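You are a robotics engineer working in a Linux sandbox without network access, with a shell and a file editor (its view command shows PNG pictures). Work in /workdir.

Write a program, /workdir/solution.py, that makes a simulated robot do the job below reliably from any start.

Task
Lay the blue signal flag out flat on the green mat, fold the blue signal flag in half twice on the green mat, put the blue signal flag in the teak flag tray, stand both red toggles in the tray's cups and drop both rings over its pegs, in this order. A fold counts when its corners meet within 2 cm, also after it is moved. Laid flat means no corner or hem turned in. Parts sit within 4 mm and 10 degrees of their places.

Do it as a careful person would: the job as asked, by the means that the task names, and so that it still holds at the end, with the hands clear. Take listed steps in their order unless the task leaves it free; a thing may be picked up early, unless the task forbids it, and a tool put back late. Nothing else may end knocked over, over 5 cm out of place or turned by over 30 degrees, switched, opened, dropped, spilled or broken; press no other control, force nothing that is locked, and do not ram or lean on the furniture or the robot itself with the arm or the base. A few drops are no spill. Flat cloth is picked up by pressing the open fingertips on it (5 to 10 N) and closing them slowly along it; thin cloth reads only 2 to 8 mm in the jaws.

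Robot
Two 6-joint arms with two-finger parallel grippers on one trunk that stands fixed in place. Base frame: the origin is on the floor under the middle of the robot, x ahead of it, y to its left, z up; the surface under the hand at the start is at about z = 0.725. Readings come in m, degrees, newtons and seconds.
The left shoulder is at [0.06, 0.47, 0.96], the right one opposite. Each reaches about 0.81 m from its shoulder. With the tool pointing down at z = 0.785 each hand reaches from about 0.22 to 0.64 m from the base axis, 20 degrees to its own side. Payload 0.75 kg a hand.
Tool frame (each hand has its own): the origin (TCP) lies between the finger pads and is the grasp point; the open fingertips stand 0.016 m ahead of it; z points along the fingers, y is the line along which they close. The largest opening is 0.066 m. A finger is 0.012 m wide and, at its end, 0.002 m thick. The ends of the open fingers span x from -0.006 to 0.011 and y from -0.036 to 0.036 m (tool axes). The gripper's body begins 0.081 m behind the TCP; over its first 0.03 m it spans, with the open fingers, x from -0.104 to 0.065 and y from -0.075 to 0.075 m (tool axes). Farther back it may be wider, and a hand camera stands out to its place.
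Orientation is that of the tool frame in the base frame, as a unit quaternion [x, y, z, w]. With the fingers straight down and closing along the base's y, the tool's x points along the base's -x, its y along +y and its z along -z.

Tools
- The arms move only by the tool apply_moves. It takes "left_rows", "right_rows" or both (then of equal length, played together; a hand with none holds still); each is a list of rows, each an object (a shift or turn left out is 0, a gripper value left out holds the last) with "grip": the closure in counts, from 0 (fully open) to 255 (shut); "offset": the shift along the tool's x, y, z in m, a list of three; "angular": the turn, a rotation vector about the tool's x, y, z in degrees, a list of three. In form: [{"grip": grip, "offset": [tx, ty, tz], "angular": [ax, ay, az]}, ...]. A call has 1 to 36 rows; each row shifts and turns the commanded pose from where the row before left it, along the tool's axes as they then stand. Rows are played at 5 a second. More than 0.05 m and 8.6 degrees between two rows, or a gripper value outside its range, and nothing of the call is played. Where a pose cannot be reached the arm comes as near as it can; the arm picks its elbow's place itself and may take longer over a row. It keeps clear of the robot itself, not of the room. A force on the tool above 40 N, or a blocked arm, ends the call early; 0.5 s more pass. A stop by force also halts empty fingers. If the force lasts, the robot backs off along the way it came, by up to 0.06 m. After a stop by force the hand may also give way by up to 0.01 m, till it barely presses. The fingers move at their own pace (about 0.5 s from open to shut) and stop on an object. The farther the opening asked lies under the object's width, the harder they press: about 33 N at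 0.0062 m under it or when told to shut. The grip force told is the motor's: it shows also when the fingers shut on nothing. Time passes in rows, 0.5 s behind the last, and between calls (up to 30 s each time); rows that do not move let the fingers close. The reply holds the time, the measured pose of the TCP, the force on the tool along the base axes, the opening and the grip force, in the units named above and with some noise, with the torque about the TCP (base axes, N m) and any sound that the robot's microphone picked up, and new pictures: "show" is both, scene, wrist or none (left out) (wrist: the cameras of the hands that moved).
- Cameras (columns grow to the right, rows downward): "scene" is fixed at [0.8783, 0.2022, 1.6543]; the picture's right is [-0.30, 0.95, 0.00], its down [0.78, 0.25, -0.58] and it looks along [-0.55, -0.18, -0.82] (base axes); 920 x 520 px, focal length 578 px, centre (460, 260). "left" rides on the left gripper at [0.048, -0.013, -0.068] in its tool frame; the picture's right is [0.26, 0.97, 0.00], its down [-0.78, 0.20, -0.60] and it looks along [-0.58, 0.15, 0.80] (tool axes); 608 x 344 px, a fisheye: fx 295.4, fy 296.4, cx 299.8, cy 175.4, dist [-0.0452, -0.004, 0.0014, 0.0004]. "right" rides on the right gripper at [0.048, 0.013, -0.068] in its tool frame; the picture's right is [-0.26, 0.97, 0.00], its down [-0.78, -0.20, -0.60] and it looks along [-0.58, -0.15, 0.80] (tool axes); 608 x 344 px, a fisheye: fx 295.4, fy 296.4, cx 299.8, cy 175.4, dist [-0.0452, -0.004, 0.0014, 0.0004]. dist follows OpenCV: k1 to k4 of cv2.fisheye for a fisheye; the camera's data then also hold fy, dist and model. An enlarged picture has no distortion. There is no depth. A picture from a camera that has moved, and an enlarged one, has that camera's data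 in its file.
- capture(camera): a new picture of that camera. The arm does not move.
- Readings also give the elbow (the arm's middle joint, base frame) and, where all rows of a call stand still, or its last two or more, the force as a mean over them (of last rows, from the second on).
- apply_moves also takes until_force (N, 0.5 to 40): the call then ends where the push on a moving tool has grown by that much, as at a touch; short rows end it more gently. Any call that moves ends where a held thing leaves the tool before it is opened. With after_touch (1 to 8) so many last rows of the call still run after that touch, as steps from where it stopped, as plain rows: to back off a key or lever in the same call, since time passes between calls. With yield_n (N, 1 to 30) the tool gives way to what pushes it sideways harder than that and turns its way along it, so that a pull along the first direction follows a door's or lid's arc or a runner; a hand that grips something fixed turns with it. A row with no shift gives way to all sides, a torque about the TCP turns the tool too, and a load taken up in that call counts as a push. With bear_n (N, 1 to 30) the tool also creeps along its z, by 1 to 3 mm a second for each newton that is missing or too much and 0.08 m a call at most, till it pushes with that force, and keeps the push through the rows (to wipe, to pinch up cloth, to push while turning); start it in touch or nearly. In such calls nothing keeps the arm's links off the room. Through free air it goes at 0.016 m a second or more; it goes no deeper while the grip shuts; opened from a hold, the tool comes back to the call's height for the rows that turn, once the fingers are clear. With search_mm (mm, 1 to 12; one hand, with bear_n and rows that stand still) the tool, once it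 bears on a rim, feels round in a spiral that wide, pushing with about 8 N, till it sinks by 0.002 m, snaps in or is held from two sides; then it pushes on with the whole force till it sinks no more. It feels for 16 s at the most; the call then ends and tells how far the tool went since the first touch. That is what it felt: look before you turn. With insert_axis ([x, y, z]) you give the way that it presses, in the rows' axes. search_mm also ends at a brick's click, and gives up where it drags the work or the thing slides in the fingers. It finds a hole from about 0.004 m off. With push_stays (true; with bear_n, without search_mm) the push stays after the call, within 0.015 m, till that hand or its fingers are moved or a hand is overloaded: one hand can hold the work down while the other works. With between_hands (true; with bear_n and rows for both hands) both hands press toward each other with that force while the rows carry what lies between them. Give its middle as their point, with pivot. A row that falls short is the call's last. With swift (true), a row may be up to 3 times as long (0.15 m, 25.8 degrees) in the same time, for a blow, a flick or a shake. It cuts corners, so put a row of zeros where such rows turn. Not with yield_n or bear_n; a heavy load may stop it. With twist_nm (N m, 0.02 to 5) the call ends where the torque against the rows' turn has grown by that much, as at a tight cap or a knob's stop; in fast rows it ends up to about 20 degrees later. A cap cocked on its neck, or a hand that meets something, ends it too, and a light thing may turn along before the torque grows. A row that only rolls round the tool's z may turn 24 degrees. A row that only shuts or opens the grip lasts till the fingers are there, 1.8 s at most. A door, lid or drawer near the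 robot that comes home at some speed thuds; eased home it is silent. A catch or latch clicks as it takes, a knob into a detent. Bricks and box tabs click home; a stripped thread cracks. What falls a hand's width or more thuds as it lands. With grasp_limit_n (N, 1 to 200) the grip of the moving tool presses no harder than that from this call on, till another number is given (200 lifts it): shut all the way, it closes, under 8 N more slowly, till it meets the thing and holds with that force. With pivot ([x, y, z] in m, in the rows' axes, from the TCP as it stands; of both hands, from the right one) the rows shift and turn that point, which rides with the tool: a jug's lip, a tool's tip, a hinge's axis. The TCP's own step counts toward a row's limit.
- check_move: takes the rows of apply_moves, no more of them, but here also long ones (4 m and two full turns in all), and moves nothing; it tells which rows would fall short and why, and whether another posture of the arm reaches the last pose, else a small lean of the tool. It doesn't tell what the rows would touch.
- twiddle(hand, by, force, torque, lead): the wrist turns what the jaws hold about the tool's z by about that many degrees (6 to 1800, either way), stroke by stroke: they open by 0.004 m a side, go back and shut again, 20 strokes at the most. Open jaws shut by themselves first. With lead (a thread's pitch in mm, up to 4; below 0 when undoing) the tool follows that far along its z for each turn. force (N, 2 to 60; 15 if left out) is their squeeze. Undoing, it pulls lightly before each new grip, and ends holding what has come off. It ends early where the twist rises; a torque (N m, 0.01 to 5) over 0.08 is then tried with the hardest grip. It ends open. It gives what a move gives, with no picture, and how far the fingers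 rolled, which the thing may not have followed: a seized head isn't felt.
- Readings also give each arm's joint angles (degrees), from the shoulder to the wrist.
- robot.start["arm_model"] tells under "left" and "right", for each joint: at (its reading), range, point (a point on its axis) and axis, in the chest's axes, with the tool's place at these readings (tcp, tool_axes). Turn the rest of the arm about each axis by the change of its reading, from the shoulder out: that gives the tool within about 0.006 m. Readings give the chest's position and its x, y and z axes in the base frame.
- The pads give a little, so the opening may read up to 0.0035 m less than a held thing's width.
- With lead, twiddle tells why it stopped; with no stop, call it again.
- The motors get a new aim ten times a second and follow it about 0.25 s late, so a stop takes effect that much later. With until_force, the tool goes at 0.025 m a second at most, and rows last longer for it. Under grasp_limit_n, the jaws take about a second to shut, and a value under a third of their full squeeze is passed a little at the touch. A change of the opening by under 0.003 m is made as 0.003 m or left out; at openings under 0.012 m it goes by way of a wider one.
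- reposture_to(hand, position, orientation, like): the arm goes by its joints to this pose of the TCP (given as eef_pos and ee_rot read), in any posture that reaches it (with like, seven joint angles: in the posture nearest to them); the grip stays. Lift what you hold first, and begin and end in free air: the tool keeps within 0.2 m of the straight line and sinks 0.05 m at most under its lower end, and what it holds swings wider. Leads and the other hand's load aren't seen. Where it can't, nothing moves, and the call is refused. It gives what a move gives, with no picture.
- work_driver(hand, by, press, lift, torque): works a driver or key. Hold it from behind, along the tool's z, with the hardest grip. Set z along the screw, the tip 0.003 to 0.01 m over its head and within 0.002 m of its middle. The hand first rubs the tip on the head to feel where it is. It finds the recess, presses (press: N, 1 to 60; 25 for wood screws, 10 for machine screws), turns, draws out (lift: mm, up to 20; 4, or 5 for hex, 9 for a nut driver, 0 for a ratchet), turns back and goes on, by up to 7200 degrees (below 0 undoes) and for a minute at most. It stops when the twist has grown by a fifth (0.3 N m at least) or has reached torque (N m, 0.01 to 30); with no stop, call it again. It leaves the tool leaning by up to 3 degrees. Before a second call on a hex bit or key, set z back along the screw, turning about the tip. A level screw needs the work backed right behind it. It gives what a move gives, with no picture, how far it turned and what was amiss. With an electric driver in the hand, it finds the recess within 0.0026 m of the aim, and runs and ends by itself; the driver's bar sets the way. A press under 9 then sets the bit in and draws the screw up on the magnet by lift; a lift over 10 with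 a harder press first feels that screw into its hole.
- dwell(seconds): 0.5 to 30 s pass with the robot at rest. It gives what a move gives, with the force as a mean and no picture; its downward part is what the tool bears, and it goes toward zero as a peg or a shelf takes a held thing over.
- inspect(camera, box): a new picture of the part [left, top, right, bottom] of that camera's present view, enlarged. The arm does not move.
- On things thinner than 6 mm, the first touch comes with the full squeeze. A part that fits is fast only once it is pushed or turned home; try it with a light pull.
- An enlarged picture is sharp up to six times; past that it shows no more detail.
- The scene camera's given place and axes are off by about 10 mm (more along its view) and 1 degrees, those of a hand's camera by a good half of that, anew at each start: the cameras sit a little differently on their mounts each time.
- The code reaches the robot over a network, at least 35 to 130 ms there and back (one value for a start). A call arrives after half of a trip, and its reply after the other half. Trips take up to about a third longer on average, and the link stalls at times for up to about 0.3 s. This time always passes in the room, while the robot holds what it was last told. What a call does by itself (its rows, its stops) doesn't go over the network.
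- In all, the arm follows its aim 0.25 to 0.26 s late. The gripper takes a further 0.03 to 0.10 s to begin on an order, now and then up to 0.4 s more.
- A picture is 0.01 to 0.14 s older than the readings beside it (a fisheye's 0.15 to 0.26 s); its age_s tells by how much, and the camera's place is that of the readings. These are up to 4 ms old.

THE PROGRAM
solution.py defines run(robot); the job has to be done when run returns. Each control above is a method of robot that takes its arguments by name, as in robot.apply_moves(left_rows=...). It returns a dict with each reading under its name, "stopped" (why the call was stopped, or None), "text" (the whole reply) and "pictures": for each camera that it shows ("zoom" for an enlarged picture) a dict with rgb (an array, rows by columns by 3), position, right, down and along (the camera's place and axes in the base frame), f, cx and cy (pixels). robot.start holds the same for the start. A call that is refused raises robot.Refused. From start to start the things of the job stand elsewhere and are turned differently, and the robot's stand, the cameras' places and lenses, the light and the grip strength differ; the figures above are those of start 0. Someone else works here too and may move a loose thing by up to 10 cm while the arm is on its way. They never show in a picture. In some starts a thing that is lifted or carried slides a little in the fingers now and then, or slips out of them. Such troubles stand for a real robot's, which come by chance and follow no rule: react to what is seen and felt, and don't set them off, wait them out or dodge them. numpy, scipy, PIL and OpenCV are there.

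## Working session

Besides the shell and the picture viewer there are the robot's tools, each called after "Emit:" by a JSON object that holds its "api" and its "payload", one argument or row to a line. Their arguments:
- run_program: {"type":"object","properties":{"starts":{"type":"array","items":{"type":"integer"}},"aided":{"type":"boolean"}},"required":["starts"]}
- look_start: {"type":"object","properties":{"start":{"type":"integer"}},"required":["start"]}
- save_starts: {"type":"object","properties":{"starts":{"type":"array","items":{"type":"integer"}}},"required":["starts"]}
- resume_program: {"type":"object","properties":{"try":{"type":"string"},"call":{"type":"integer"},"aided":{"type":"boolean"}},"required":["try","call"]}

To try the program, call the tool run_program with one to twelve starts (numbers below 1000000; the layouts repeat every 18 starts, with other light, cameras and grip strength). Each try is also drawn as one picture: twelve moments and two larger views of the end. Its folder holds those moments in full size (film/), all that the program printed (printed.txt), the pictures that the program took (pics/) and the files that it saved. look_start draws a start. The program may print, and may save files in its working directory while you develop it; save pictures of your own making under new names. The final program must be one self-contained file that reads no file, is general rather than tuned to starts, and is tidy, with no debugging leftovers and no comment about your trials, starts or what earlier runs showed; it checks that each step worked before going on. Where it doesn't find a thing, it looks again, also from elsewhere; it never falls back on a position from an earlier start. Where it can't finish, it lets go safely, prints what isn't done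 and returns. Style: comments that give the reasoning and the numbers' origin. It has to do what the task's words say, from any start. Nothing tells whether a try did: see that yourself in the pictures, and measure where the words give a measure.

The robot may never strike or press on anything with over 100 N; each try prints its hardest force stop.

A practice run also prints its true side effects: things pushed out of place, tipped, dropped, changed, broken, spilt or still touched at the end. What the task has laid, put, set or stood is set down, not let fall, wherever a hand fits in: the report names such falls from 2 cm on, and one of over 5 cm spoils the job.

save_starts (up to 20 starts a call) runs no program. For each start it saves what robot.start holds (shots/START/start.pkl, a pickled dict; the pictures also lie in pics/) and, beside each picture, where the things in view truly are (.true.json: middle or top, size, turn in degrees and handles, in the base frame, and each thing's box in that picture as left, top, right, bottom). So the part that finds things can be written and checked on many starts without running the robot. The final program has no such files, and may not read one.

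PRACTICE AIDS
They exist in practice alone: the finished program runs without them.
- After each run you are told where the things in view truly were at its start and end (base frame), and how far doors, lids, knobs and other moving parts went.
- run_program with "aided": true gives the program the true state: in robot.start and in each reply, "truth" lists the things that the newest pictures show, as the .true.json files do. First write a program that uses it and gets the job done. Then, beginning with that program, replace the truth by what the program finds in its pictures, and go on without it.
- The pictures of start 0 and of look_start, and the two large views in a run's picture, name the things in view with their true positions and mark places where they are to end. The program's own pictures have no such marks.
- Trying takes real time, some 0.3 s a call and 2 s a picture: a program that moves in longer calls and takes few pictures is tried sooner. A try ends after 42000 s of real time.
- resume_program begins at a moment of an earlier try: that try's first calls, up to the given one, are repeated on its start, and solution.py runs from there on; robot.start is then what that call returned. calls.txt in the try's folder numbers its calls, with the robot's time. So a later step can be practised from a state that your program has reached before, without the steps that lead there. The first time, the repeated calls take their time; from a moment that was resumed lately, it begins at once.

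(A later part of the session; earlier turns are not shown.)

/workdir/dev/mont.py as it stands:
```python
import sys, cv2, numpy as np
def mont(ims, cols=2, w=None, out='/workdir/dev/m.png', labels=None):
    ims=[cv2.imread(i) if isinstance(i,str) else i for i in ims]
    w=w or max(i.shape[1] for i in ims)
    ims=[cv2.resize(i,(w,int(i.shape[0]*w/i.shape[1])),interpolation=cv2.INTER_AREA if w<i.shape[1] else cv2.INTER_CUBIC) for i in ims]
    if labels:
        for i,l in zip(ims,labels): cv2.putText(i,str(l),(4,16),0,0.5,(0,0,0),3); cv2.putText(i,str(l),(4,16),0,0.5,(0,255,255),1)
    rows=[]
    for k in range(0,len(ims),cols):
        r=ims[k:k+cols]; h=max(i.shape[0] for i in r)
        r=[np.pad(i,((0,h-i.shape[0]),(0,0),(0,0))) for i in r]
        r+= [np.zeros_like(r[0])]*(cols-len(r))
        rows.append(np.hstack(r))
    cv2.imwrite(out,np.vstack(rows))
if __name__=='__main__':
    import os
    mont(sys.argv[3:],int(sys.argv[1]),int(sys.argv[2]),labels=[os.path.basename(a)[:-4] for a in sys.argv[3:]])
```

Emit:
{"api": "run_program", "payload": {
  "starts": [216,217,218,219,220,221,222,223,224,228,230,232],
  "aided": true
}}

```text
start 216: the program ran to its end; ended at 159 s after 115 calls; force stops 0; side effects: none; picture: runs/045_start216/film.png
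truly, at the start (base frame, m): blue signal flag middle [0.416, 0.02, 0.732], its own corners [[0.277, 0.141, 0.725], [0.268, -0.113, 0.736], [0.568, -0.105, 0.725], [0.572, 0.09, 0.727]], 63% lying open; green mat top [0.415, 0.005, 0.725], turned -90.0 degrees; teak flag tray inside top [0.408, -0.359, 0.731], turned -66.0 degrees; teak flag tray middle [0.385, -0.369, 0.741], turned -66.0 degrees; flag toggle middle [0.268, 0.445, 0.747], turned 27.0 degrees; halyard ring middle [0.282, 0.4, 0.735], turned -65.0 degrees; flag toggle middle [0.329, 0.341, 0.756], turned -42.0 degrees; halyard ring middle [0.374, 0.336, 0.737], turned -177.0 degrees; toggle board middle [0.314, 0.325, 0.733], turned -98.0 degrees
truly, at the end (base frame, m): blue signal flag middle [0.437, -0.463, 0.74], its own corners [[0.357, -0.404, 0.731], [0.383, -0.397, 0.732], [0.369, -0.403, 0.734], [0.365, -0.41, 0.731]], 17% lying open; green mat top [0.415, 0.005, 0.725], turned -90.0 degrees; teak flag tray inside top [0.423, -0.43, 0.731], turned -67.0 degrees; teak flag tray middle [0.4, -0.44, 0.741], turned -67.0 degrees; flag toggle middle [0.268, 0.445, 0.747], turned 27.0 degrees; halyard ring middle [0.282, 0.4, 0.735], turned -65.0 degrees; flag toggle middle [0.329, 0.341, 0.756], turned -42.0 degrees; halyard ring middle [0.374, 0.336, 0.737], turned -177.0 degrees; toggle board middle [0.314, 0.325, 0.733], turned -98.0 degrees

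start 217: the program ran to its end; ended at 134 s after 86 calls; force stops 0; side effects: none; picture: runs/045_start217/film.png
truly, at the start (base frame, m): blue signal flag middle [0.466, -0.03, 0.732], its own corners [[0.327, 0.091, 0.725], [0.318, -0.163, 0.736], [0.618, -0.155, 0.725], [0.622, 0.04, 0.727]], 63% lying open; green mat top [0.465, -0.045, 0.725], turned -90.0 degrees; teak flag tray inside top [0.512, -0.373, 0.731], turned -96.0 degrees; teak flag tray middle [0.487, -0.371, 0.741], turned -96.0 degrees; flag toggle middle [0.302, 0.32, 0.734], turned 84.0 degrees; halyard ring middle [0.382, 0.382, 0.728], turned -20.0 degrees; flag toggle middle [0.498, 0.3, 0.734], turned -92.0 degrees; halyard ring middle [0.351, 0.215, 0.737], turned 100.0 degrees; toggle board middle [0.394, 0.277, 0.733], turned -94.0 degrees
truly, at the end (base frame, m): blue signal flag middle [0.516, -0.44, 0.741], its own corners [[0.533, -0.316, 0.731], [0.54, -0.329, 0.734], [0.404, -0.41, 0.745], [0.445, -0.394, 0.732]], 22% lying open; green mat top [0.465, -0.045, 0.725], turned -90.0 degrees; teak flag tray inside top [0.513, -0.429, 0.731], turned -96.0 degrees; teak flag tray middle [0.489, -0.427, 0.741], turned -96.0 degrees; flag toggle middle [0.302, 0.32, 0.734], turned 84.0 degrees; halyard ring middle [0.382, 0.382, 0.728], turned -20.0 degrees; flag toggle middle [0.498, 0.3, 0.734], turned -92.0 degrees; halyard ring middle [0.351, 0.215, 0.737], turned 100.0 degrees; toggle board middle [0.394, 0.277, 0.733], turned -94.0 degrees

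start 218: the program ran to its end; ended at 141 s after 103 calls; force stops 0; side effects: none; picture: runs/045_start218/film.png
truly, at the start (base frame, m): blue signal flag middle [0.416, 0.07, 0.732], its own corners [[0.277, 0.191, 0.725], [0.268, -0.063, 0.736], [0.568, -0.055, 0.725], [0.572, 0.14, 0.727]], 63% lying open; green mat top [0.415, 0.055, 0.725], turned -90.0 degrees; teak flag tray inside top [0.47, -0.278, 0.731], turned -106.0 degrees; teak flag tray middle [0.446, -0.271, 0.741], turned -106.0 degrees; flag toggle middle [0.272, 0.475, 0.747], turned -56.0 degrees; halyard ring middle [0.261, 0.421, 0.728], turned -168.0 degrees; flag toggle middle [0.381, 0.326, 0.756], turned -105.0 degrees; halyard ring middle [0.289, 0.363, 0.737], turned -153.0 degrees; toggle board middle [0.35, 0.385, 0.733], turned -90.0 degrees
truly, at the end (base frame, m): blue signal flag middle [0.442, -0.445, 0.739], its own corners [[0.364, -0.383, 0.731], [0.371, -0.377, 0.731], [0.374, -0.369, 0.739], [0.366, -0.387, 0.731]], 18% lying open; green mat top [0.415, 0.055, 0.725], turned -90.0 degrees; teak flag tray inside top [0.467, -0.417, 0.731], turned -105.0 degrees; teak flag tray middle [0.443, -0.411, 0.741], turned -105.0 degrees; flag toggle middle [0.272, 0.475, 0.747], turned -56.0 degrees; halyard ring middle [0.261, 0.421, 0.728], turned -168.0 degrees; flag toggle middle [0.381, 0.326, 0.756], turned -105.0 degrees; halyard ring middle [0.289, 0.363, 0.737], turned -153.0 degrees; toggle board middle [0.35, 0.385, 0.733], turned -90.0 degrees

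start 219: the program ran to its end; ended at 126 s after 87 calls; force stops 0; side effects: none; picture: runs/045_start219/film.png
truly, at the start (base frame, m): blue signal flag middle [0.416, -0.03, 0.732], its own corners [[0.277, 0.091, 0.725], [0.268, -0.163, 0.736], [0.568, -0.155, 0.725], [0.572, 0.04, 0.727]], 63% lying open; green mat top [0.415, -0.045, 0.725], turned -90.0 degrees; teak flag tray inside top [0.394, -0.436, 0.731], turned -101.0 degrees; teak flag tray middle [0.369, -0.431, 0.741], turned -101.0 degrees; flag toggle middle [0.297, 0.31, 0.734], turned -86.0 degrees; halyard ring middle [0.353, 0.386, 0.728], turned -95.0 degrees; flag toggle middle [0.429, 0.309, 0.756], turned 125.0 degrees; halyard ring middle [0.327, 0.241, 0.737], turned 90.0 degrees; toggle board middle [0.389, 0.27, 0.733], turned -91.0 degrees
truly, at the end (base frame, m): blue signal flag middle [0.422, -0.46, 0.739], its own corners [[0.463, -0.34, 0.731], [0.45, -0.368, 0.757], [0.36, -0.386, 0.731], [0.364, -0.392, 0.731]], 21% lying open; green mat top [0.415, -0.045, 0.725], turned -90.0 degrees; teak flag tray inside top [0.433, -0.448, 0.731], turned -101.0 degrees; teak flag tray middle [0.408, -0.443, 0.741], turned -101.0 degrees; flag toggle middle [0.297, 0.31, 0.734], turned -86.0 degrees; halyard ring middle [0.353, 0.386, 0.728], turned -95.0 degrees; flag toggle middle [0.429, 0.309, 0.756], turned 125.0 degrees; halyard ring middle [0.327, 0.241, 0.737], turned 90.0 degrees; toggle board middle [0.389, 0.27, 0.733], turned -91.0 degrees

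start 220: the program ran to its end; ended at 155 s after 102 calls; force stops 0; side effects: none; picture: runs/045_start220/film.png
truly, at the start (base frame, m): blue signal flag middle [0.416, -0.03, 0.732], its own corners [[0.277, 0.091, 0.725], [0.268, -0.163, 0.736], [0.568, -0.155, 0.725], [0.572, 0.04, 0.727]], 63% lying open; green mat top [0.415, -0.045, 0.725], turned -90.0 degrees; teak flag tray inside top [0.422, -0.342, 0.731], turned -88.0 degrees; teak flag tray middle [0.397, -0.343, 0.741], turned -88.0 degrees; flag toggle middle [0.364, 0.338, 0.756], turned -177.0 degrees; halyard ring middle [0.373, 0.386, 0.728], turned -152.0 degrees; flag toggle middle [0.33, 0.276, 0.756], turned 63.0 degrees; halyard ring middle [0.31, 0.213, 0.737], turned 137.0 degrees; toggle board middle [0.345, 0.278, 0.733], turned -84.0 degrees
truly, at the end (base frame, m): blue signal flag middle [0.405, -0.441, 0.737], its own corners [[0.317, -0.394, 0.731], [0.312, -0.405, 0.733], [0.31, -0.406, 0.735], [0.353, -0.407, 0.731]], 18% lying open; green mat top [0.415, -0.045, 0.725], turned -90.0 degrees; teak flag tray inside top [0.421, -0.417, 0.731], turned -88.0 degrees; teak flag tray middle [0.396, -0.418, 0.741], turned -88.0 degrees; flag toggle middle [0.364, 0.338, 0.756], turned -177.0 degrees; halyard ring middle [0.373, 0.386, 0.728], turned -152.0 degrees; flag toggle middle [0.33, 0.276, 0.756], turned 63.0 degrees; halyard ring middle [0.31, 0.213, 0.737], turned 137.0 degrees; toggle board middle [0.345, 0.278, 0.733], turned -84.0 degrees

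start 221: the program ran to its end; ended at 196 s after 131 calls; force stops 1, the hardest at 42 N; side effects: none; picture: runs/045_start221/film.png
truly, at the start (base frame, m): blue signal flag middle [0.416, -0.03, 0.732], its own corners [[0.277, 0.091, 0.725], [0.268, -0.163, 0.736], [0.568, -0.155, 0.725], [0.572, 0.04, 0.727]], 63% lying open; green mat top [0.415, -0.045, 0.725], turned -90.0 degrees; teak flag tray inside top [0.41, -0.312, 0.731], turned -85.0 degrees; teak flag tray middle [0.385, -0.314, 0.741], turned -85.0 degrees; flag toggle middle [0.276, 0.396, 0.747], turned 141.0 degrees; halyard ring middle [0.334, 0.378, 0.728], turned -102.0 degrees; flag toggle middle [0.368, 0.281, 0.756], turned 175.0 degrees; halyard ring middle [0.416, 0.356, 0.734], turned -18.0 degrees; toggle board middle [0.35, 0.285, 0.733], turned -90.0 degrees
truly, at the end (base frame, m): blue signal flag middle [0.422, -0.432, 0.742], its own corners [[0.392, -0.279, 0.753], [0.341, -0.339, 0.731], [0.364, -0.541, 0.744], [0.371, -0.472, 0.731]], 23% lying open; green mat top [0.415, -0.045, 0.725], turned -90.0 degrees; teak flag tray inside top [0.426, -0.416, 0.731], turned -85.0 degrees; teak flag tray middle [0.401, -0.418, 0.741], turned -85.0 degrees; flag toggle middle [0.276, 0.396, 0.747], turned 141.0 degrees; halyard ring middle [0.334, 0.378, 0.728], turned -102.0 degrees; flag toggle middle [0.368, 0.281, 0.756], turned 175.0 degrees; halyard ring middle [0.416, 0.356, 0.734], turned -18.0 degrees; toggle board middle [0.35, 0.285, 0.733], turned -90.0 degrees

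start 222: the program ran to its end; ended at 168 s after 121 calls; force stops 0; side effects: none; picture: runs/045_start222/film.png
truly, at the start (base frame, m): blue signal flag middle [0.416, -0.03, 0.732], its own corners [[0.277, 0.091, 0.725], [0.268, -0.163, 0.736], [0.568, -0.155, 0.725], [0.572, 0.04, 0.727]], 63% lying open; green mat top [0.415, -0.045, 0.725], turned -90.0 degrees; teak flag tray inside top [0.438, -0.355, 0.731], turned -107.0 degrees; teak flag tray middle [0.414, -0.348, 0.741], turned -107.0 degrees; flag toggle middle [0.255, 0.336, 0.734], turned 96.0 degrees; halyard ring middle [0.384, 0.367, 0.728], turned 154.0 degrees; flag toggle middle [0.446, 0.286, 0.734], turned 96.0 degrees; halyard ring middle [0.39, 0.223, 0.737], turned 133.0 degrees; toggle board middle [0.35, 0.285, 0.733], turned -90.0 degrees
truly, at the end (base frame, m): blue signal flag middle [0.422, -0.48, 0.738], its own corners [[0.367, -0.395, 0.732], [0.376, -0.404, 0.734], [0.376, -0.399, 0.736], [0.372, -0.402, 0.731]], 17% lying open; green mat top [0.415, -0.045, 0.725], turned -90.0 degrees; teak flag tray inside top [0.438, -0.46, 0.731], turned -107.0 degrees; teak flag tray middle [0.414, -0.453, 0.741], turned -107.0 degrees; flag toggle middle [0.255, 0.336, 0.734], turned 96.0 degrees; halyard ring middle [0.384, 0.367, 0.728], turned 154.0 degrees; flag toggle middle [0.446, 0.286, 0.734], turned 96.0 degrees; halyard ring middle [0.39, 0.223, 0.737], turned 133.0 degrees; toggle board middle [0.35, 0.285, 0.733], turned -90.0 degrees

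start 223: the program ran to its end; ended at 172 s after 120 calls; force stops 0; side effects: none; picture: runs/045_start223/film.png
truly, at the start (base frame, m): blue signal flag middle [0.416, 0.07, 0.733], its own corners [[0.277, 0.192, 0.725], [0.267, -0.061, 0.735], [0.565, -0.05, 0.743], [0.572, 0.14, 0.727]], 62% lying open; green mat top [0.415, 0.055, 0.725], turned -90.0 degrees; teak flag tray inside top [0.468, -0.207, 0.731], turned -70.0 degrees; teak flag tray middle [0.445, -0.216, 0.741], turned -70.0 degrees; flag toggle middle [0.323, 0.516, 0.747], turned -12.0 degrees; halyard ring middle [0.268, 0.481, 0.728], turned -68.0 degrees; flag toggle middle [0.355, 0.326, 0.756], turned 142.0 degrees; halyard ring middle [0.403, 0.383, 0.737], turned -159.0 degrees; toggle board middle [0.352, 0.358, 0.733], turned -88.0 degrees
truly, at the end (base frame, m): blue signal flag middle [0.452, -0.424, 0.738], its own corners [[0.417, -0.394, 0.731], [0.422, -0.411, 0.737], [0.38, -0.427, 0.759], [0.385, -0.422, 0.733]], 12% lying open; green mat top [0.415, 0.055, 0.725], turned -90.0 degrees; teak flag tray inside top [0.476, -0.373, 0.731], turned -70.0 degrees; teak flag tray middle [0.453, -0.381, 0.741], turned -70.0 degrees; flag toggle middle [0.323, 0.516, 0.747], turned -12.0 degrees; halyard ring middle [0.268, 0.481, 0.728], turned -68.0 degrees; flag toggle middle [0.355, 0.326, 0.756], turned 142.0 degrees; halyard ring middle [0.403, 0.383, 0.737], turned -159.0 degrees; toggle board middle [0.352, 0.358, 0.733], turned -88.0 degrees

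start 224: the program ran to its end; ended at 153 s after 103 calls; force stops 0; side effects: none; picture: runs/045_start224/film.png
truly, at the start (base frame, m): blue signal flag middle [0.416, -0.03, 0.732], its own corners [[0.277, 0.091, 0.725], [0.268, -0.163, 0.736], [0.568, -0.155, 0.725], [0.572, 0.04, 0.727]], 63% lying open; green mat top [0.415, -0.045, 0.725], turned -90.0 degrees; teak flag tray inside top [0.459, -0.347, 0.731], turned -100.0 degrees; teak flag tray middle [0.434, -0.343, 0.741], turned -100.0 degrees; flag toggle middle [0.34, 0.346, 0.756], turned -167.0 degrees; halyard ring middle [0.254, 0.368, 0.728], turned -29.0 degrees; flag toggle middle [0.36, 0.224, 0.756], turned -50.0 degrees; halyard ring middle [0.286, 0.218, 0.735], turned -90.0 degrees; toggle board middle [0.35, 0.285, 0.733], turned -90.0 degrees
truly, at the end (base frame, m): blue signal flag middle [0.458, -0.468, 0.736], its own corners [[0.41, -0.394, 0.731], [0.414, -0.366, 0.731], [0.402, -0.362, 0.731], [0.421, -0.409, 0.731]], 19% lying open; green mat top [0.415, -0.045, 0.725], turned -90.0 degrees; teak flag tray inside top [0.459, -0.441, 0.731], turned -100.0 degrees; teak flag tray middle [0.435, -0.436, 0.741], turned -100.0 degrees; flag toggle middle [0.34, 0.346, 0.756], turned -167.0 degrees; halyard ring middle [0.254, 0.368, 0.728], turned -29.0 degrees; flag toggle middle [0.36, 0.224, 0.756], turned -50.0 degrees; halyard ring middle [0.286, 0.218, 0.735], turned -90.0 degrees; toggle board middle [0.35, 0.285, 0.733], turned -90.0 degrees

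start 228: the program ran to its end; ended at 160 s after 120 calls; force stops 0; side effects: none; picture: runs/045_start228/film.png
truly, at the start (base frame, m): blue signal flag middle [0.416, 0.12, 0.732], its own corners [[0.277, 0.241, 0.725], [0.268, -0.013, 0.736], [0.568, -0.005, 0.725], [0.572, 0.19, 0.727]], 63% lying open; green mat top [0.415, 0.105, 0.725], turned -90.0 degrees; teak flag tray inside top [0.432, -0.278, 0.731], turned -93.0 degrees; teak flag tray middle [0.407, -0.277, 0.741], turned -93.0 degrees; flag toggle middle [0.259, 0.498, 0.747], turned 37.0 degrees; halyard ring middle [0.362, 0.527, 0.728], turned -75.0 degrees; flag toggle middle [0.326, 0.372, 0.756], turned 173.0 degrees; halyard ring middle [0.32, 0.439, 0.737], turned 144.0 degrees; toggle board middle [0.35, 0.435, 0.733], turned -90.0 degrees
truly, at the end (base frame, m): blue signal flag middle [0.426, -0.367, 0.737], its own corners [[0.359, -0.302, 0.731], [0.355, -0.307, 0.734], [0.362, -0.297, 0.731], [0.357, -0.307, 0.731]], 15% lying open; green mat top [0.415, 0.105, 0.725], turned -90.0 degrees; teak flag tray inside top [0.43, -0.338, 0.731], turned -94.0 degrees; teak flag tray middle [0.405, -0.336, 0.741], turned -94.0 degrees; flag toggle middle [0.259, 0.498, 0.747], turned 37.0 degrees; halyard ring middle [0.362, 0.527, 0.728], turned -75.0 degrees; flag toggle middle [0.326, 0.372, 0.756], turned 173.0 degrees; halyard ring middle [0.32, 0.439, 0.737], turned 144.0 degrees; toggle board middle [0.35, 0.435, 0.733], turned -90.0 degrees

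start 230: the program ran to its end; ended at 142 s after 91 calls; force stops 0; side effects: none; picture: runs/045_start230/film.png
truly, at the start (base frame, m): blue signal flag middle [0.466, -0.08, 0.732], its own corners [[0.327, 0.041, 0.725], [0.318, -0.213, 0.736], [0.618, -0.205, 0.725], [0.622, -0.01, 0.727]], 63% lying open; green mat top [0.465, -0.095, 0.725], turned -90.0 degrees; teak flag tray inside top [0.493, -0.411, 0.731], turned -72.0 degrees; teak flag tray middle [0.469, -0.418, 0.741], turned -72.0 degrees; flag toggle middle [0.437, 0.36, 0.747], turned -60.0 degrees; halyard ring middle [0.351, 0.316, 0.728], turned 21.0 degrees; flag toggle middle [0.305, 0.219, 0.734], turned 82.0 degrees; halyard ring middle [0.39, 0.246, 0.741], turned 167.0 degrees; toggle board middle [0.4, 0.235, 0.733], turned -90.0 degrees
truly, at the end (base frame, m): blue signal flag middle [0.499, -0.445, 0.742], its own corners [[0.454, -0.371, 0.74], [0.519, -0.349, 0.732], [0.391, -0.483, 0.749], [0.426, -0.422, 0.731]], 22% lying open; green mat top [0.465, -0.095, 0.725], turned -90.0 degrees; teak flag tray inside top [0.498, -0.451, 0.731], turned -71.0 degrees; teak flag tray middle [0.474, -0.459, 0.741], turned -71.0 degrees; flag toggle middle [0.437, 0.36, 0.747], turned -60.0 degrees; halyard ring middle [0.351, 0.316, 0.728], turned 21.0 degrees; flag toggle middle [0.305, 0.219, 0.734], turned 82.0 degrees; halyard ring middle [0.39, 0.246, 0.741], turned 167.0 degrees; toggle board middle [0.4, 0.235, 0.733], turned -90.0 degrees

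start 232: the program ran to its end; ended at 142 s after 101 calls; force stops 0; side effects: none; picture: runs/045_start232/film.png
truly, at the start (base frame, m): blue signal flag middle [0.416, 0.12, 0.732], its own corners [[0.277, 0.241, 0.725], [0.268, -0.013, 0.736], [0.568, -0.005, 0.725], [0.572, 0.19, 0.727]], 63% lying open; green mat top [0.415, 0.105, 0.725], turned -90.0 degrees; teak flag tray inside top [0.39, -0.242, 0.731], turned -84.0 degrees; teak flag tray middle [0.365, -0.245, 0.741], turned -84.0 degrees; flag toggle middle [0.323, 0.539, 0.747], turned 119.0 degrees; halyard ring middle [0.299, 0.465, 0.742], turned 133.0 degrees; flag toggle middle [0.326, 0.34, 0.734], turned 2.0 degrees; halyard ring middle [0.318, 0.403, 0.744], turned -90.0 degrees; toggle board middle [0.35, 0.435, 0.733], turned -90.0 degrees
truly, at the end (base frame, m): blue signal flag middle [0.419, -0.341, 0.737], its own corners [[0.385, -0.221, 0.735], [0.377, -0.237, 0.731], [0.322, -0.306, 0.733], [0.316, -0.315, 0.731]], 22% lying open; green mat top [0.415, 0.105, 0.725], turned -90.0 degrees; teak flag tray inside top [0.413, -0.337, 0.731], turned -83.0 degrees; teak flag tray middle [0.388, -0.34, 0.741], turned -83.0 degrees; flag toggle middle [0.323, 0.539, 0.747], turned 119.0 degrees; halyard ring middle [0.299, 0.465, 0.742], turned 133.0 degrees; flag toggle middle [0.326, 0.34, 0.734], turned 2.0 degrees; halyard ring middle [0.318, 0.403, 0.744], turned -90.0 degrees; toggle board middle [0.35, 0.435, 0.733], turned -90.0 degrees
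```

```bash
cd /workdir; for d in runs/045_*/ ; do echo "${d:14:3} $(grep -h ^mode $d/log.txt) $(grep -h 'lean' $d/log.txt | tail -1) $(grep -h aim2 $d/log.txt | tail -1)"; grep -hE "^P FOLD1|^Q (pinched|hang|FOLD2|SQ|shut|in )|squeeze|TROUBLE|STOP" $d/log.txt | cut -c1-130; done 2>/dev/null
```

```text
216 mode fast 0.045    lean 0    aim2 r [-1.3  1.4  0.6] 0.8 vs truth y 0 yaw 0.4
P FOLD1   t64 L short/in/z [6, 8] [3, 11] R [-2, 0] [0, 1] at [455, 187] [441, -191] 0.46 0.745
Q pinched t88 MAX 318 H 318 at [451,-3] [[3,161,2],[-3,-157,0],[3,-156,0],[-3,153,12]] top 0.769 w65.5 w3.8 
Q hang    t93 MAX 38 H 38 at [458,1] [[7,1,36],[-19,0,41],[7,-20,54],[4,18,54]] top 0.944 w65.5 w3.2 
Q FOLD2   t108 MAX 39 H 39 at [323,-4] [[-4,14,0],[9,9,2],[-14,-1,0],[8,-23,0]] top 0.787 w65.5 w14.7 
   squeeze 2 1 25 yaw -67 pull 0.03
Q shut    t128 MAX 40 H 40 at [295,26] [[-5,14,0],[0,7,0],[-1,5,0],[7,-24,0]] top 0.788 w2.4 w14.7 
Q SQ0     t131 MAX 39 H 39 at [294,27] [[-5,14,0],[3,8,1],[-5,2,2],[7,-23,0]] top 0.787 w11.5 w14.7 
   nothing to squeeze
Q in      t154 MAX 27 H 27 at [374,-402] [[-11,-1,6],[15,7,6],[1,1,9],[-3,-6,6]] top 0.796 w66.1 w2.1 
217 mode comb 0.045    lean 0    aim2 r [0.3 1.5 0.3] -0.1 vs truth y -1 yaw 0.4
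P FOLD1   t58 L short/in/z [-1, 9] [3, 15] R [4, -3] [0, 0] at [446, 182] [447, -197] 0.45 0.745
Q pinched t75 MAX 307 H 307 at [453,-6] [[-3,155,3],[4,-150,0],[2,-152,0],[-4,146,17]] top 0.763 w66.1 w3.1 
Q hang    t80 MAX 64 H 64 at [453,-10] [[1,11,36],[-8,5,53],[-1,-40,61],[9,23,63]] top 0.938 w66.1 w2.0 
Q FOLD2   t101 MAX 151 H 151 at [366,-10] [[35,25,0],[72,13,0],[-73,-31,0],[-33,-6,0]] top 0.775 w66.1 w14.8 
Q in      t129 MAX 160 H 160 at [477,-361] [[53,46,6],[60,33,9],[-76,-48,20],[-36,-32,7]] top 0.775 w66.1 w1.7 
218 mode both 0.045    lean 0    aim2 l [-0.1 -0.3  1.3] 0.1 vs truth y -1 yaw 1.1
P FOLD1   t58 L short/in/z [3, 2] [3, 12] R [-8, 4] [0, 0] at [452, 213] [448, -166] 0.47 0.744
Q pinched t75 MAX 283 H 283 at [477,20] [[6,141,3],[-7,-142,0],[0,-137,0],[0,138,15]] top 0.761 w3.0 w66.0 
Q hang    t80 MAX 63 H 63 at [476,26] [[-1,15,54],[-6,-7,52],[13,-34,71],[-5,26,62]] top 0.942 w2.7 w66.0 
Q FOLD2   t94 MAX 21 H 21 at [312,93] [[1,2,0],[8,8,0],[-9,-6,0],[1,-3,0]] top 0.749 w15.2 w66.0 
   squeeze 2 1 21 yaw -49 pull 0.03
Q shut    t109 MAX 4 H 4 at [283,124] [[0,1,0],[0,0,0],[-1,1,0],[2,-2,0]] top 0.753 w3.2 w66.0 
Q SQ0     t112 MAX 5 H 5 at [282,124] [[0,1,0],[2,2,0],[-2,0,0],[1,-3,0]] top 0.753 w11.5 w66.0 
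   nothing to squeeze
Q in      t136 MAX 18 H 17 at [370,-378] [[-6,-3,6],[3,3,6],[5,8,11],[-3,-7,6]] top 0.777 w66.0 w2.2 
219 mode fast 0.058    lean 0    aim2 r [2.4 1.6 1.5] 0.1 vs truth y -5 yaw 0.8
P FOLD1   t54 L short/in/z [2, 11] [3, 11] R [11, -5] [0, 0] at [446, 182] [452, -197] 0.45 0.746
Q pinched t70 MAX 315 H 315 at [444,-14] [[8,157,3],[3,-147,0],[-12,-157,0],[2,147,11]] top 0.762 w66.0 w2.5 
Q hang    t74 MAX 63 H 63 at [431,-11] [[2,-4,28],[-15,-3,35],[7,-28,45],[7,35,52]] top 0.946 w66.0 w1.9 
Q FOLD2   t93 MAX 127 H 127 at [368,15] [[46,47,0],[50,9,56],[-54,-11,1],[-42,-45,0]] top 0.798 w66.0 w14.9 
Q in      t121 MAX 113 H 113 at [400,-376] [[55,32,6],[38,4,30],[-47,-16,6],[-44,-21,6]] top 0.767 w66.0 w1.9 
220 mode comb 0.058    lean 0    aim2 r [-1.4 -0.   0.5] 0.3 vs truth y -4 yaw -0.4
P FOLD1   t63 L short/in/z [10, 5] [3, 11] R [6, -1] [0, 1] at [454, 171] [451, -207] 0.47 0.744
Q pinched t81 MAX 309 H 309 at [447,-13] [[0,156,3],[8,-154,0],[3,-154,0],[-12,152,11]] top 0.758 w66.0 w3.5 
Q hang    t86 MAX 46 H 44 at [449,-16] [[1,6,33],[5,1,46],[12,-20,54],[-17,14,39]] top 0.946 w66.0 w2.0 
Q FOLD2   t104 MAX 43 H 43 at [318,-4] [[-3,14,0],[-8,8,1],[-16,-6,1],[26,-16,0]] top 0.764 w66.0 w14.7 
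   squeeze 2 0 23 yaw -34 pull 0.03
Q shut    t122 MAX 38 H 38 at [293,25] [[-9,4,0],[-9,3,1],[-9,3,0],[26,-12,0]] top 0.765 w3.0 w14.7 
Q SQ0     t125 MAX 39 H 39 at [293,27] [[-6,7,0],[-8,3,0],[-11,2,4],[25,-13,0]] top 0.764 w12.0 w14.7 
   nothing to squeeze
Q in      t149 MAX 43 H 43 at [332,-404] [[-6,9,6],[-11,-2,9],[-13,-5,10],[30,-4,6]] top 0.77 w66.0 w2.5 
221 mode both 0.058    lean 0    aim2 r [-0.3  0.2  1. ] 0.2 vs truth y -4 yaw 0.3
P FOLD1   t66 L short/in/z [-3, 12] [3, 18] R [1, -4] [0, 0] at [449, 180] [450, -198] 0.47 0.748
Q pinched t83 MAX 303 H 303 at [459,-7] [[-5,152,3],[5,-145,0],[5,-151,0],[-5,143,18]] top 0.765 w65.9 w2.1 
Q hang    t88 MAX 129 H 112 at [415,-7] [[-15,38,1],[-51,-1,0],[52,-46,63],[16,10,35]] top 0.931 w65.9 w2.1 
Q FOLD2   t104 MAX 229 H 229 at [351,6] [[-11,-2,0],[103,70,0],[-92,-50,0],[1,-19,2]] top 0.768 w65.9 w14.7 
Q in      t133 MAX 281 H 281 at [357,-365] [[32,128,33],[-9,84,31],[-25,-147,39],[2,-65,6]] top 0.784 w65.9 w1.9 
   STOP 143.4 stopped in row 3 (right hand): the force on the tool passed its limit 
Q in      t172 MAX 262 H 261 at [373,-379] [[29,127,25],[-19,69,6],[-9,-131,50],[0,-66,6]] top 0.777 w65.9 w1.7 
Q in      t191 MAX 260 H 260 at [372,-407] [[24,128,28],[-26,68,6],[-1,-131,39],[4,-65,6]] top 0.773 w65.9 w1.9 
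222 mode fast 0.045    lean 0    aim2 r [1.9 0.8 1.3] 0.1 vs truth y -3 yaw -0.6
P FOLD1   t63 L short/in/z [6, 5] [3, 14] R [2, 1] [0, 1] at [446, 171] [449, -207] 0.47 0.741
Q pinched t79 MAX 308 H 308 at [454,-19] [[-4,156,3],[9,-152,0],[7,-152,1],[-12,148,15]] top 0.763 w66.1 w3.4 
Q hang    t84 MAX 55 H 53 at [460,-34] [[1,7,37],[-10,3,49],[8,-31,63],[1,22,52]] top 0.941 w66.1 w1.9 
Q FOLD2   t103 MAX 17 H 16 at [324,3] [[1,7,0],[3,0,2],[-9,-6,2],[6,0,0]] top 0.77 w66.1 w15.6 
   squeeze 2 0 16 yaw -38 pull 0
Q shut    t120 MAX 8 H 8 at [322,3] [[-3,2,0],[2,-2,0],[-2,1,0],[4,-2,0]] top 0.772 w3.4 w15.6 
Q SQ0     t122 MAX 13 H 12 at [320,8] [[1,7,1],[1,-3,1],[-7,-2,4],[6,-1,0]] top 0.772 w11.8 w15.6 
   squeeze 3 2 12 yaw -81 pull 0.03
Q shut    t134 MAX 10 H 10 at [297,35] [[-5,5,0],[3,-2,2],[3,0,3],[-1,-2,0]] top 0.774 w3.0 w15.6 
Q SQ1     t137 MAX 12 H 10 at [298,36] [[-3,5,0],[3,-3,6],[-2,-2,6],[2,-1,0]] top 0.773 w12.2 w15.6 
Q in      t162 MAX 14 H 13 at [373,-401] [[-6,6,7],[3,-5,10],[3,1,11],[-1,-2,6]] top 0.775 w65.7 w2.3 
223 mode comb 0.045    lean 0    aim2 l [ 2.4  1.9 -0.9] -0.5 vs truth y -6 yaw -0.8
P FOLD1   t57 L short/in/z [2, 12] [2, 11] R [10, -5] [0, 0] at [441, 217] [454, -162] 0.47 0.745
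Q pinched t74 MAX 301 H 301 at [457,25] [[1,150,2],[7,-143,0],[-1,-150,0],[-7,142,12]] top 0.758 w2.4 w65.6 
Q hang    t78 MAX 81 H 80 at [453,22] [[-2,16,38],[6,11,58],[6,-53,66],[-9,26,55]] top 0.946 w2.0 w65.6 
Q FOLD2   t99 MAX 60 H 59 at [365,95] [[13,-23,0],[33,9,0],[-26,7,10],[-21,8,0]] top 0.756 w14.8 w65.6 
   squeeze 1 0 38 yaw -32 pull 0
   STOP 113.5 stopped in row 1 (left hand): the held thing left the tool; the comman
Q shut    t115 MAX 51 H 42 at [367,104] [[16,-13,0],[20,-7,0],[-21,3,30],[-15,17,0]] top 0.757 w2.8 w65.6 
Q SQ0     t118 MAX 53 H 45 at [363,107] [[16,-16,1],[22,-3,0],[-22,5,29],[-17,15,2]] top 0.757 w12.0 w65.6 
   squeeze 1 0 14 yaw -25 pull 0.03
Q shut    t130 MAX 51 H 41 at [336,136] [[14,-13,0],[15,-11,0],[-19,6,33],[-12,18,0]] top 0.759 w2.8 w65.6 
Q SQ1     t133 MAX 53 H 42 at [332,138] [[15,-15,0],[20,-4,0],[-21,5,33],[-16,14,0]] top 0.76 w12.2 w65.6 
Q in      t158 MAX 56 H 49 at [407,-418] [[16,20,6],[20,3,11],[-21,-12,33],[-17,-10,8]] top 0.779 w66.0 w2.4 
224 mode both 0.045    lean 0    aim2 r [0.6 0.5 0.5] 0.0 vs truth y 7 yaw 0.6
P FOLD1   t63 L short/in/z [-14, 4] [3, 14] R [-14, 2] [0, 0] at [438, 179] [437, -200] 0.47 0.746
Q pinched t98 MAX 296 H 296 at [461,-23] [[-2,150,3],[-9,-147,0],[3,-144,0],[9,140,19]] top 0.752 w66.0 w3.5 
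Q hang    t102 MAX 60 H 53 at [461,-6] [[-5,6,56],[-11,-3,30],[11,-28,42],[6,25,69]] top 0.935 w66.0 w3.0 
Q FOLD2   t119 MAX 123 H 123 at [355,-13] [[-5,8,0],[-13,32,0],[-31,26,0],[49,-67,1]] top 0.754 w66.0 w15.2 
Q in      t148 MAX 51 H 51 at [417,-383] [[-2,-11,6],[2,17,6],[-10,21,6],[9,-26,6]] top 0.775 w66.0 w2.5 
228 mode fast 0.058    lean 0    aim2 l [ 1.9 -0.8 -0.2] 0.3 vs truth y -4 yaw 1.3
P FOLD1   t60 L short/in/z [1, 8] [3, 12] R [8, -2] [0, 0] at [448, 267] [447, -112] 0.45 0.74
Q pinched t77 MAX 305 H 305 at [451,78] [[-3,156,2],[6,-149,0],[2,-150,0],[-4,142,12]] top 0.753 w2.0 w65.8 
Q hang    t82 MAX 54 H 53 at [444,76] [[1,7,32],[-2,0,49],[3,-30,55],[-2,23,47]] top 0.947 w2.0 w65.8 
Q FOLD2   t97 MAX 26 H 26 at [331,111] [[9,12,0],[-7,-7,0],[-4,-7,1],[2,3,0]] top 0.758 w15.2 w65.8 
   squeeze 1 0 26 yaw -39 pull 0
Q shut    t112 MAX 4 H 4 at [332,116] [[1,3,0],[-2,-1,0],[0,-2,0],[0,-1,0]] top 0.757 w2.0 w65.8 
Q SQ0     t114 MAX 14 H 14 at [330,116] [[5,8,0],[-3,-3,0],[-1,-4,1],[-1,-3,0]] top 0.757 w11.6 w65.8 
   squeeze 1 0 14 yaw -36 pull 0.03
Q shut    t128 MAX 2 H 2 at [306,148] [[1,1,0],[-2,0,0],[1,0,0],[1,0,0]] top 0.758 w2.8 w65.8 
Q SQ1     t130 MAX 9 H 9 at [305,148] [[4,6,0],[-3,-2,0],[-1,-3,1],[-1,-2,0]] top 0.757 w12.4 w65.8 
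Q in      t154 MAX 9 H 9 at [356,-301] [[1,3,6],[-3,-4,8],[2,4,6],[-1,-3,6]] top 0.768 w66.0 w2.2 
230 mode comb 0.058    lean 0    aim2 r [2.3 0.6 0.6] 0.8 vs truth y -6 yaw 3.0
P FOLD1   t70 L short/in/z [0, 7] [3, 12] R [-11, -17] [0, 0] at [449, 133] [431, -230] 0.47 0.745
Q pinched t87 MAX 306 H 306 at [452,-50] [[-4,152,3],[-4,-141,0],[11,-154,0],[-5,142,14]] top 0.761 w65.8 w3.4 
Q hang    t92 MAX 84 H 84 at [435,-64] [[-5,8,27],[-12,4,53],[15,-48,57],[3,35,47]] top 0.942 w65.8 w1.8 
Q FOLD2   t108 MAX 182 H 181 at [379,-10] [[7,-16,2],[88,24,16],[-89,-16,0],[-6,8,0]] top 0.777 w65.8 w15.3 
Q in      t137 MAX 186 H 185 at [447,-404] [[6,35,15],[72,57,7],[-57,-77,24],[-22,-16,6]] top 0.783 w65.8 w1.9 
232 mode both 0.058    lean 0    aim2 l [-1.9  1.7 -0.3] -0.1 vs truth y -6 yaw 1.0
P FOLD1   t58 L short/in/z [2, 16] [3, 19] R [10, -5] [0, 0] at [449, 270] [447, -109] 0.45 0.746
Q pinched t89 MAX 300 H 300 at [454,86] [[-5,150,3],[14,-136,0],[2,-150,0],[-12,135,19]] top 0.759 w2.7 w66.0 
Q hang    t95 MAX 45 H 45 at [442,96] [[-6,1,32],[1,-2,52],[10,-21,57],[-6,21,55]] top 0.947 w1.8 w66.0 
Q FOLD2   t109 MAX 117 H 117 at [368,126] [[51,35,0],[34,21,0],[-38,-26,9],[-46,-29,0]] top 0.756 w14.6 w66.0 
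Q in      t136 MAX 118 H 118 at [354,-268] [[36,51,10],[26,34,6],[-29,-40,14],[-34,-44,6]] top 0.768 w63.6 w2.0 
```

```bash
cd /workdir; for d in runs/045_*/ ; do echo "${d:14:3} $(grep -h ^mode $d/log.txt)"; grep -hE "^Q (ready)" $d/log.txt | cut -c1-130; done; python3 dev/mont.py 4 480 runs/045_*/s*_hangs.jpg
```

```text
216 mode fast 0.045
Q ready   t103 MAX 39 H 38 at [331,164] [[-4,8,25],[18,-3,32],[-7,16,47],[-6,-22,40]] top 0.922 w65.5 w2.1 
217 mode comb 0.045
Q ready   t90 MAX 160 H 143 at [385,169] [[11,-22,1],[78,5,0],[-62,39,72],[-27,-23,42]] top 0.94 w66.1 w1.7 
218 mode both 0.045
Q ready   t89 MAX 95 H 92 at [320,247] [[-5,-17,43],[0,-2,42],[-16,51,66],[20,-34,43]] top 0.923 w2.7 w66.0 
219 mode fast 0.058
Q ready   t84 MAX 117 H 109 at [372,120] [[40,-27,2],[49,20,0],[-41,40,32],[-47,-32,41]] top 0.923 w66.0 w1.9 
220 mode comb 0.058
Q ready   t97 MAX 66 H 60 at [321,147] [[2,-11,29],[-4,-4,42],[-20,29,62],[23,-13,35]] top 0.933 w66.0 w1.8 
221 mode both 0.058
Q ready   t98 MAX 127 H 119 at [370,137] [[-12,-61,3],[44,12,0],[-17,58,47],[-17,-10,24]] top 0.921 w65.9 w1.9 
222 mode fast 0.045
Q ready   t94 MAX 38 H 35 at [325,153] [[-3,-4,26],[8,2,35],[-9,17,51],[4,-15,34]] top 0.928 w66.1 w1.9 
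223 mode comb 0.045
Q ready   t88 MAX 114 H 103 at [367,234] [[18,-33,1],[47,-9,4],[-45,38,53],[-20,5,40]] top 0.927 w2.0 w65.6 
224 mode both 0.045
Q ready   t112 MAX 64 H 64 at [325,164] [[4,-4,58],[11,-7,35],[-17,36,56],[3,-25,61]] top 0.928 w66.0 w2.0 
228 mode fast 0.058
Q ready   t91 MAX 56 H 54 at [328,222] [[-2,-5,21],[2,2,41],[-4,29,50],[4,-25,36]] top 0.935 w2.2 w65.8 
230 mode comb 0.058
Q ready   t103 MAX 186 H 178 at [390,150] [[3,-53,1],[85,-18,10],[-74,61,65],[-15,10,24]] top 0.928 w65.8 w1.8 
232 mode both 0.058
Q ready   t104 MAX 96 H 82 at [360,250] [[35,-8,0],[22,8,0],[-35,35,49],[-20,-34,42]] top 0.924 w1.8 w66.0 
```

View /workdir/dev/m.png

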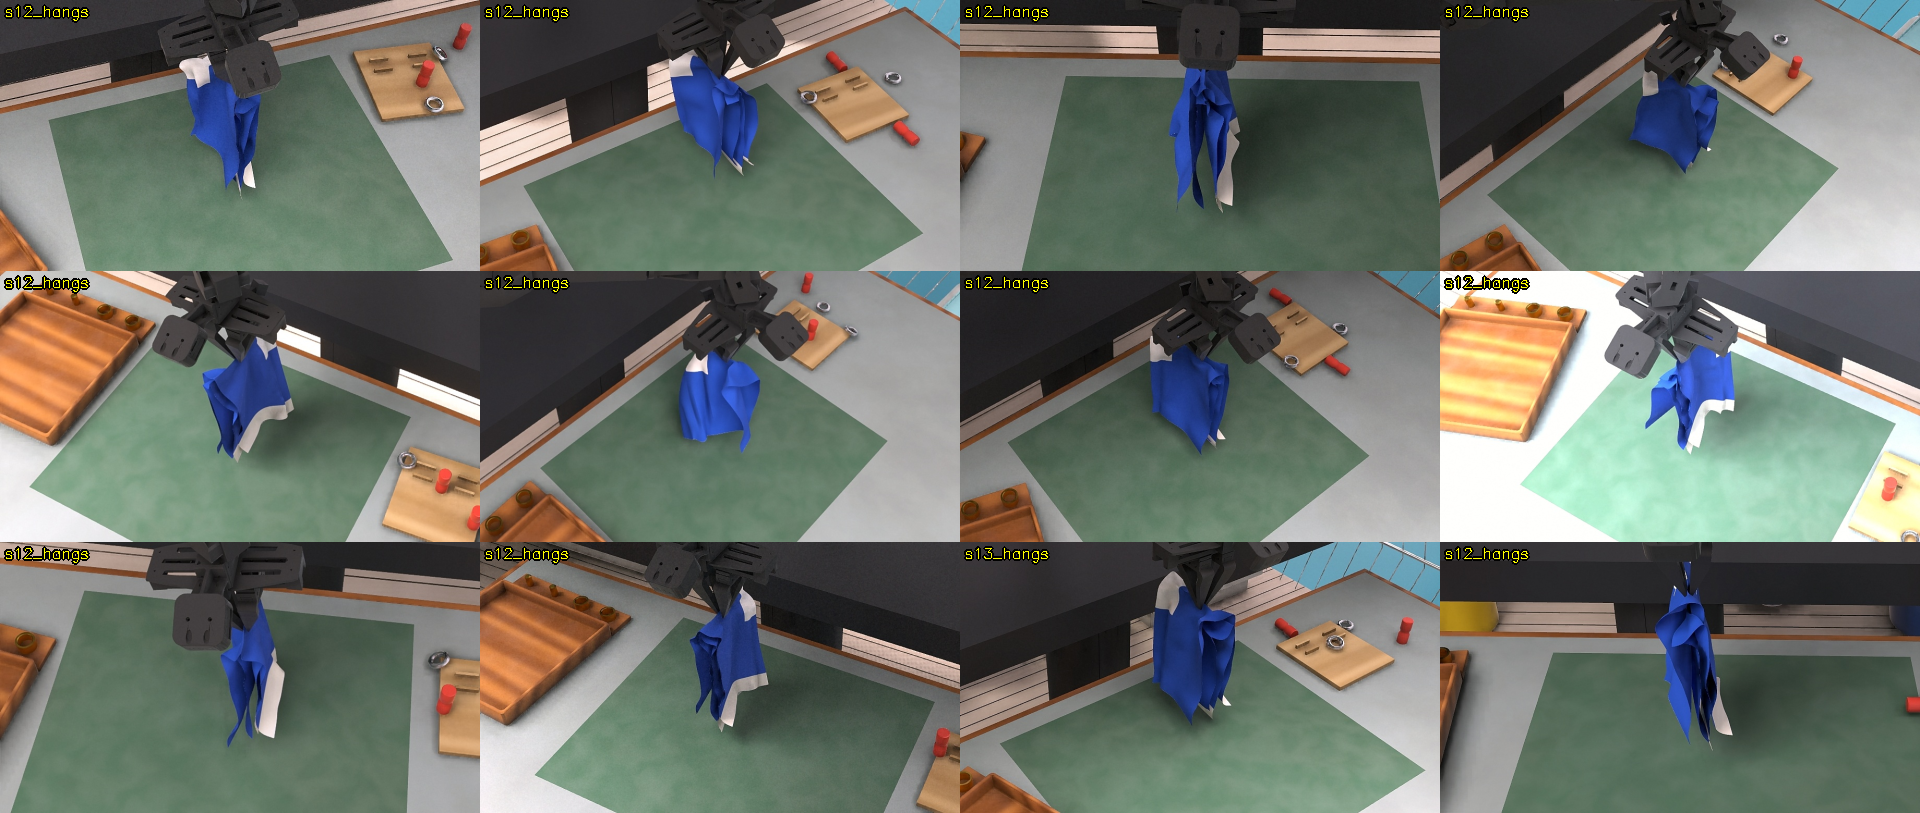

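```bash
cd /workdir; awk '/^def press/,/^def has_cloth|^def dipped/' runs/037_start217/solution.py | head -90; grep -n "stroke" runs/037_start228/log.txt | tail -22 | head -12; echo; grep -n "stroke" runs/045_start219/log.txt | head -14 | tail -8
```

```text
def press(rig, goals, force, openings, within=0.002, clear=0.014):
    """Set the fingertips down on their goals, aiming from so far above, and bear on them."""
    goals = {arm: resting(T) for arm, T in goals.items()}
    rig.move(lifted(goals, clear + 0.02), 0.2, jaws=openings)
    rig.move(lifted(goals, clear), 0.06, free=False)
    rig.settle(lifted(goals, clear), within, tries=2, level=True)
    rig.move(lifted(goals, 0.0005), 0.04, free=False)
    bear(rig, list(goals), force)


def bear(rig, arms, force):
    """Push straight down until each hand feels this force."""
    asked = {arm: force for arm in arms}
    for _ in range(4):
        rig.run({arm: [arm.joints] * 2 for arm in arms}, rest=1,
                push={arm: -UP * f for arm, f in asked.items()})
        # On the way down the joints' friction adds about 2 N to the reading.
        felt = {arm: arm.force[2] - 2.0 for arm in arms}
        if all(-0.2 < f / force - 1 < 0.7 for f in felt.values()):
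            return
        asked = {arm: np.clip(asked[arm] + 0.5 * (force - felt[arm]), 0.6 * force, 1.6 * force)
                 for arm in arms}


def let_up(rig, arms):
    """Take the push off first, so that the fingertips rise without plucking at the cloth."""
    rig.run({arm: [arm.joints] * 2 for arm in arms}, push={arm: -UP for arm in arms})
    rig.move({arm: [shifted(arm.pose, UP * h) for h in (0.004, 0.008, 0.035)] for arm in arms}, 0.1)


def levelling(arm, slope):
    """The command that gives the line between the fingertips this slope, by the wrist alone."""
    T, axes, _ = arm.chain(arm.joints + arm.offsets)
    step = np.linalg.solve(axes[3:].T, (slope - np.arcsin(T[2, 1])) * unit(np.cross(T[:3, 1], UP)))
    lead = step + STICTION[3:] * np.clip(step / 0.003, -1, 1)
    return np.r_[arm.command[:3], (arm.joints + arm.bend(arm.joints, arm.push))[3:] + lead]


def stroke(rig, goals, force, stages):
    """Slide the bearing fingertips through stages of openings; each stage lists those of its rows.

    Half a degree of slope would lift one fingertip off the cloth, so it is
    corrected between the stages.
    """
    slopes = {arm: np.arcsin(T[2, 1]) for arm, T in goals.items()}
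    for stage in zip(*(stages[arm] for arm in goals)):
        for _ in range(3):
            reply = rig.play({arm: [levelling(arm, slopes[arm])] * len(stage[0]) for arm in goals},
                             {arm: 255 * (1 - np.array(w) / JAW) for arm, w in zip(goals, stage)})
            dbg('stroke', rig, goals, slopes)
            if not reply["stopped"]:
                break
            # Cloth that creeps under the pads can read as a slip, which ends the call and the push.
            for arm in goals:
                arm.push = np.zeros(3)
            stage = [w[-1:] for w in stage]
            bear(rig, list(goals), force)


def pinch(rig, goals, force, opening):
    """Shut the bearing fingers slowly; a ridge of cloth rises between them."""
    stages = [[opening], [opening - 0.006], [opening - 0.013], [opening / 2 - 0.0025], [0, 0]]
    stroke(rig, goals, force, {arm: stages for arm in goals})


def dipped(T, way, dip, opening):
13:     stroke l -0.11 z0.6 F14 w44.0 | r -0.13 z1.3 F10 w43.8 | 
14:     stroke l -0.27 z0.4 F15 w37.2 | r 0.16 z1.2 F12 w36.0 | 
15:     stroke l -0.09 z0.5 F15 w30.4 | r 0.14 z1.2 F10 w29.2 | 
16:     stroke l 0.18 z0.4 F17 w18.4 | r -0.04 z1.1 F13 w19.6 | 
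17:     stroke l -0.12 z0.6 F15 w1.8 | r 0.17 z1.2 F11 w1.8 | 
23:     stroke l -0.15 z-0.4 F16 w62.8 | 
24:     stroke l -0.04 z0.0 F17 w58.2 | 
25:     stroke l 0.31 z-0.1 F14 w51.6 | 
26:     stroke l -0.15 z-0.1 F15 w28.8 | 
27:     stroke l 0.21 z-0.1 F17 w2.4 | 
36:     stroke l -0.07 z0.4 F8 w64.2 | 
42:     stroke l -0.07 z0.7 F5 w64.4 | 

17:     stroke l 0.06 z-0.0 F16 w18.6 | r 0.07 z1.4 F16 w18.9 | 
18:     stroke l -0.11 z0.0 F18 w1.9 | r 0.07 z1.0 F16 w2.2 | 
24:     stroke r 0.14 z1.5 F16 w63.2 | 
25:     stroke r -0.43 z1.6 F18 w58.3 | 
26:     stroke r -0.20 z1.4 F15 w51.5 | 
27:     stroke r -0.09 z1.5 F14 w29.8 | 
28:     stroke r -0.20 z1.4 F17 w2.5 | 
37:     stroke r 0.45 z1.0 F10 w56.4 | 
```

```bash
cd /workdir; for d in runs/037_*/ ; do echo "${d:14:3} $(grep -h ^mode $d/log.txt | cut -c15-45) $(grep -hE '^Q (near|half|hang|ready|laid)' $d/log.txt | sed -E 's/^Q (\w+).* (w[0-9.]+) (w[0-9.]+).*/\1 \2 \3/' | sed -E 's/ w6[0-9.]+//' | tr '\n' ' ')"; done; for d in runs/039_*/ ; do echo "${d:14:3} $(grep -h ^mode $d/log.txt | cut -c1-45) $(grep -hE '^Q (near|half|hang|ready|laid)' $d/log.txt | sed -E 's/^Q (\w+).* (w[0-9.]+) (w[0-9.]+).*/\1 \2 \3/' | sed -E 's/ w6[0-9.]+//' | tr '\n' ' ')"; done; grep -h "grasp_limit" -r runs/037_start217/solution.py; python3 dev/mont.py 4 480 runs/045_*/s*_shut?.jpg
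```

```text
216 back=0.075 pre=None f2=10.0 run near w3.2 half w3.2 hang w3.2 ready w2.8 laid w2.8 
217 back=0.075 pre=0 f2=10.0 run2=0 near w2.5 half w2.2 hang w2.2 ready w2.5 laid w2.2 
218 back=0.075 pre=0.05 f2=10.0 run near w2.5 half w2.5 hang w2.5 ready w2.2 laid w2.2 
219 back=0.058 pre=None f2=10.0 run near w2.8 half w2.5 hang w2.5 ready w2.5 laid w1.9 
220 back=0.058 pre=0 f2=10.0 run2=0 near w3.0 half w2.7 hang w2.7 ready w2.5 laid w2.5 
221 back=0.058 pre=0.05 f2=10.0 run 
222 back=0.075 pre=None f2=10.0 run near w2.3 half w2.3 hang w2.3 ready w2.3 laid w2.3 
223 back=0.075 pre=0 f2=10.0 run2=0 near w2.8 half w2.8 hang w2.8 ready w2.6 laid w2.4 
224 back=0.075 pre=0.05 f2=10.0 run near w3.0 half w2.2 hang w2.2 ready w2.2 laid w2.2 
228 back=0.058 pre=None f2=10.0 run near w2.4 half w2.4 hang w2.4 ready w2.0 laid w1.6 
230 back=0.058 pre=0 f2=10.0 run2=0 near w2.0 half w2.0 hang w2.0 ready w2.0 laid w2.0 
232 back=0.058 pre=0.05 f2=10.0 run near w2.3 half w2.2 hang w2.2 ready w2.2 laid w2.2 
216 mode back=0.045 swing=now kink=0 hang w13.6 w2.1 
217 mode back=0.06 swing=now kink=0 hang w14.3 w2.0 
218 mode back=0.08 swing=now kink=0 hang w2.0 w13.8 
219 mode back=0.045 swing=fast kink=0 hang w13.9 w1.9 
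220 mode back=0.06 swing=fast kink=0 hang w14.3 w2.2 
221 mode back=0.08 swing=fast kink=0 hang w14.5 w2.3 
222 mode back=0.045 swing=now kink=1 hang w14.1 w2.3 
223 mode back=0.06 swing=now kink=1 
224 mode back=0.08 swing=now kink=1 hang w13.5 w2.0 
228 mode back=0.045 swing=fast kink=1 
230 mode back=0.06 swing=fast kink=1 
232 mode back=0.08 swing=fast kink=1 hang w2.0 w13.8 
```

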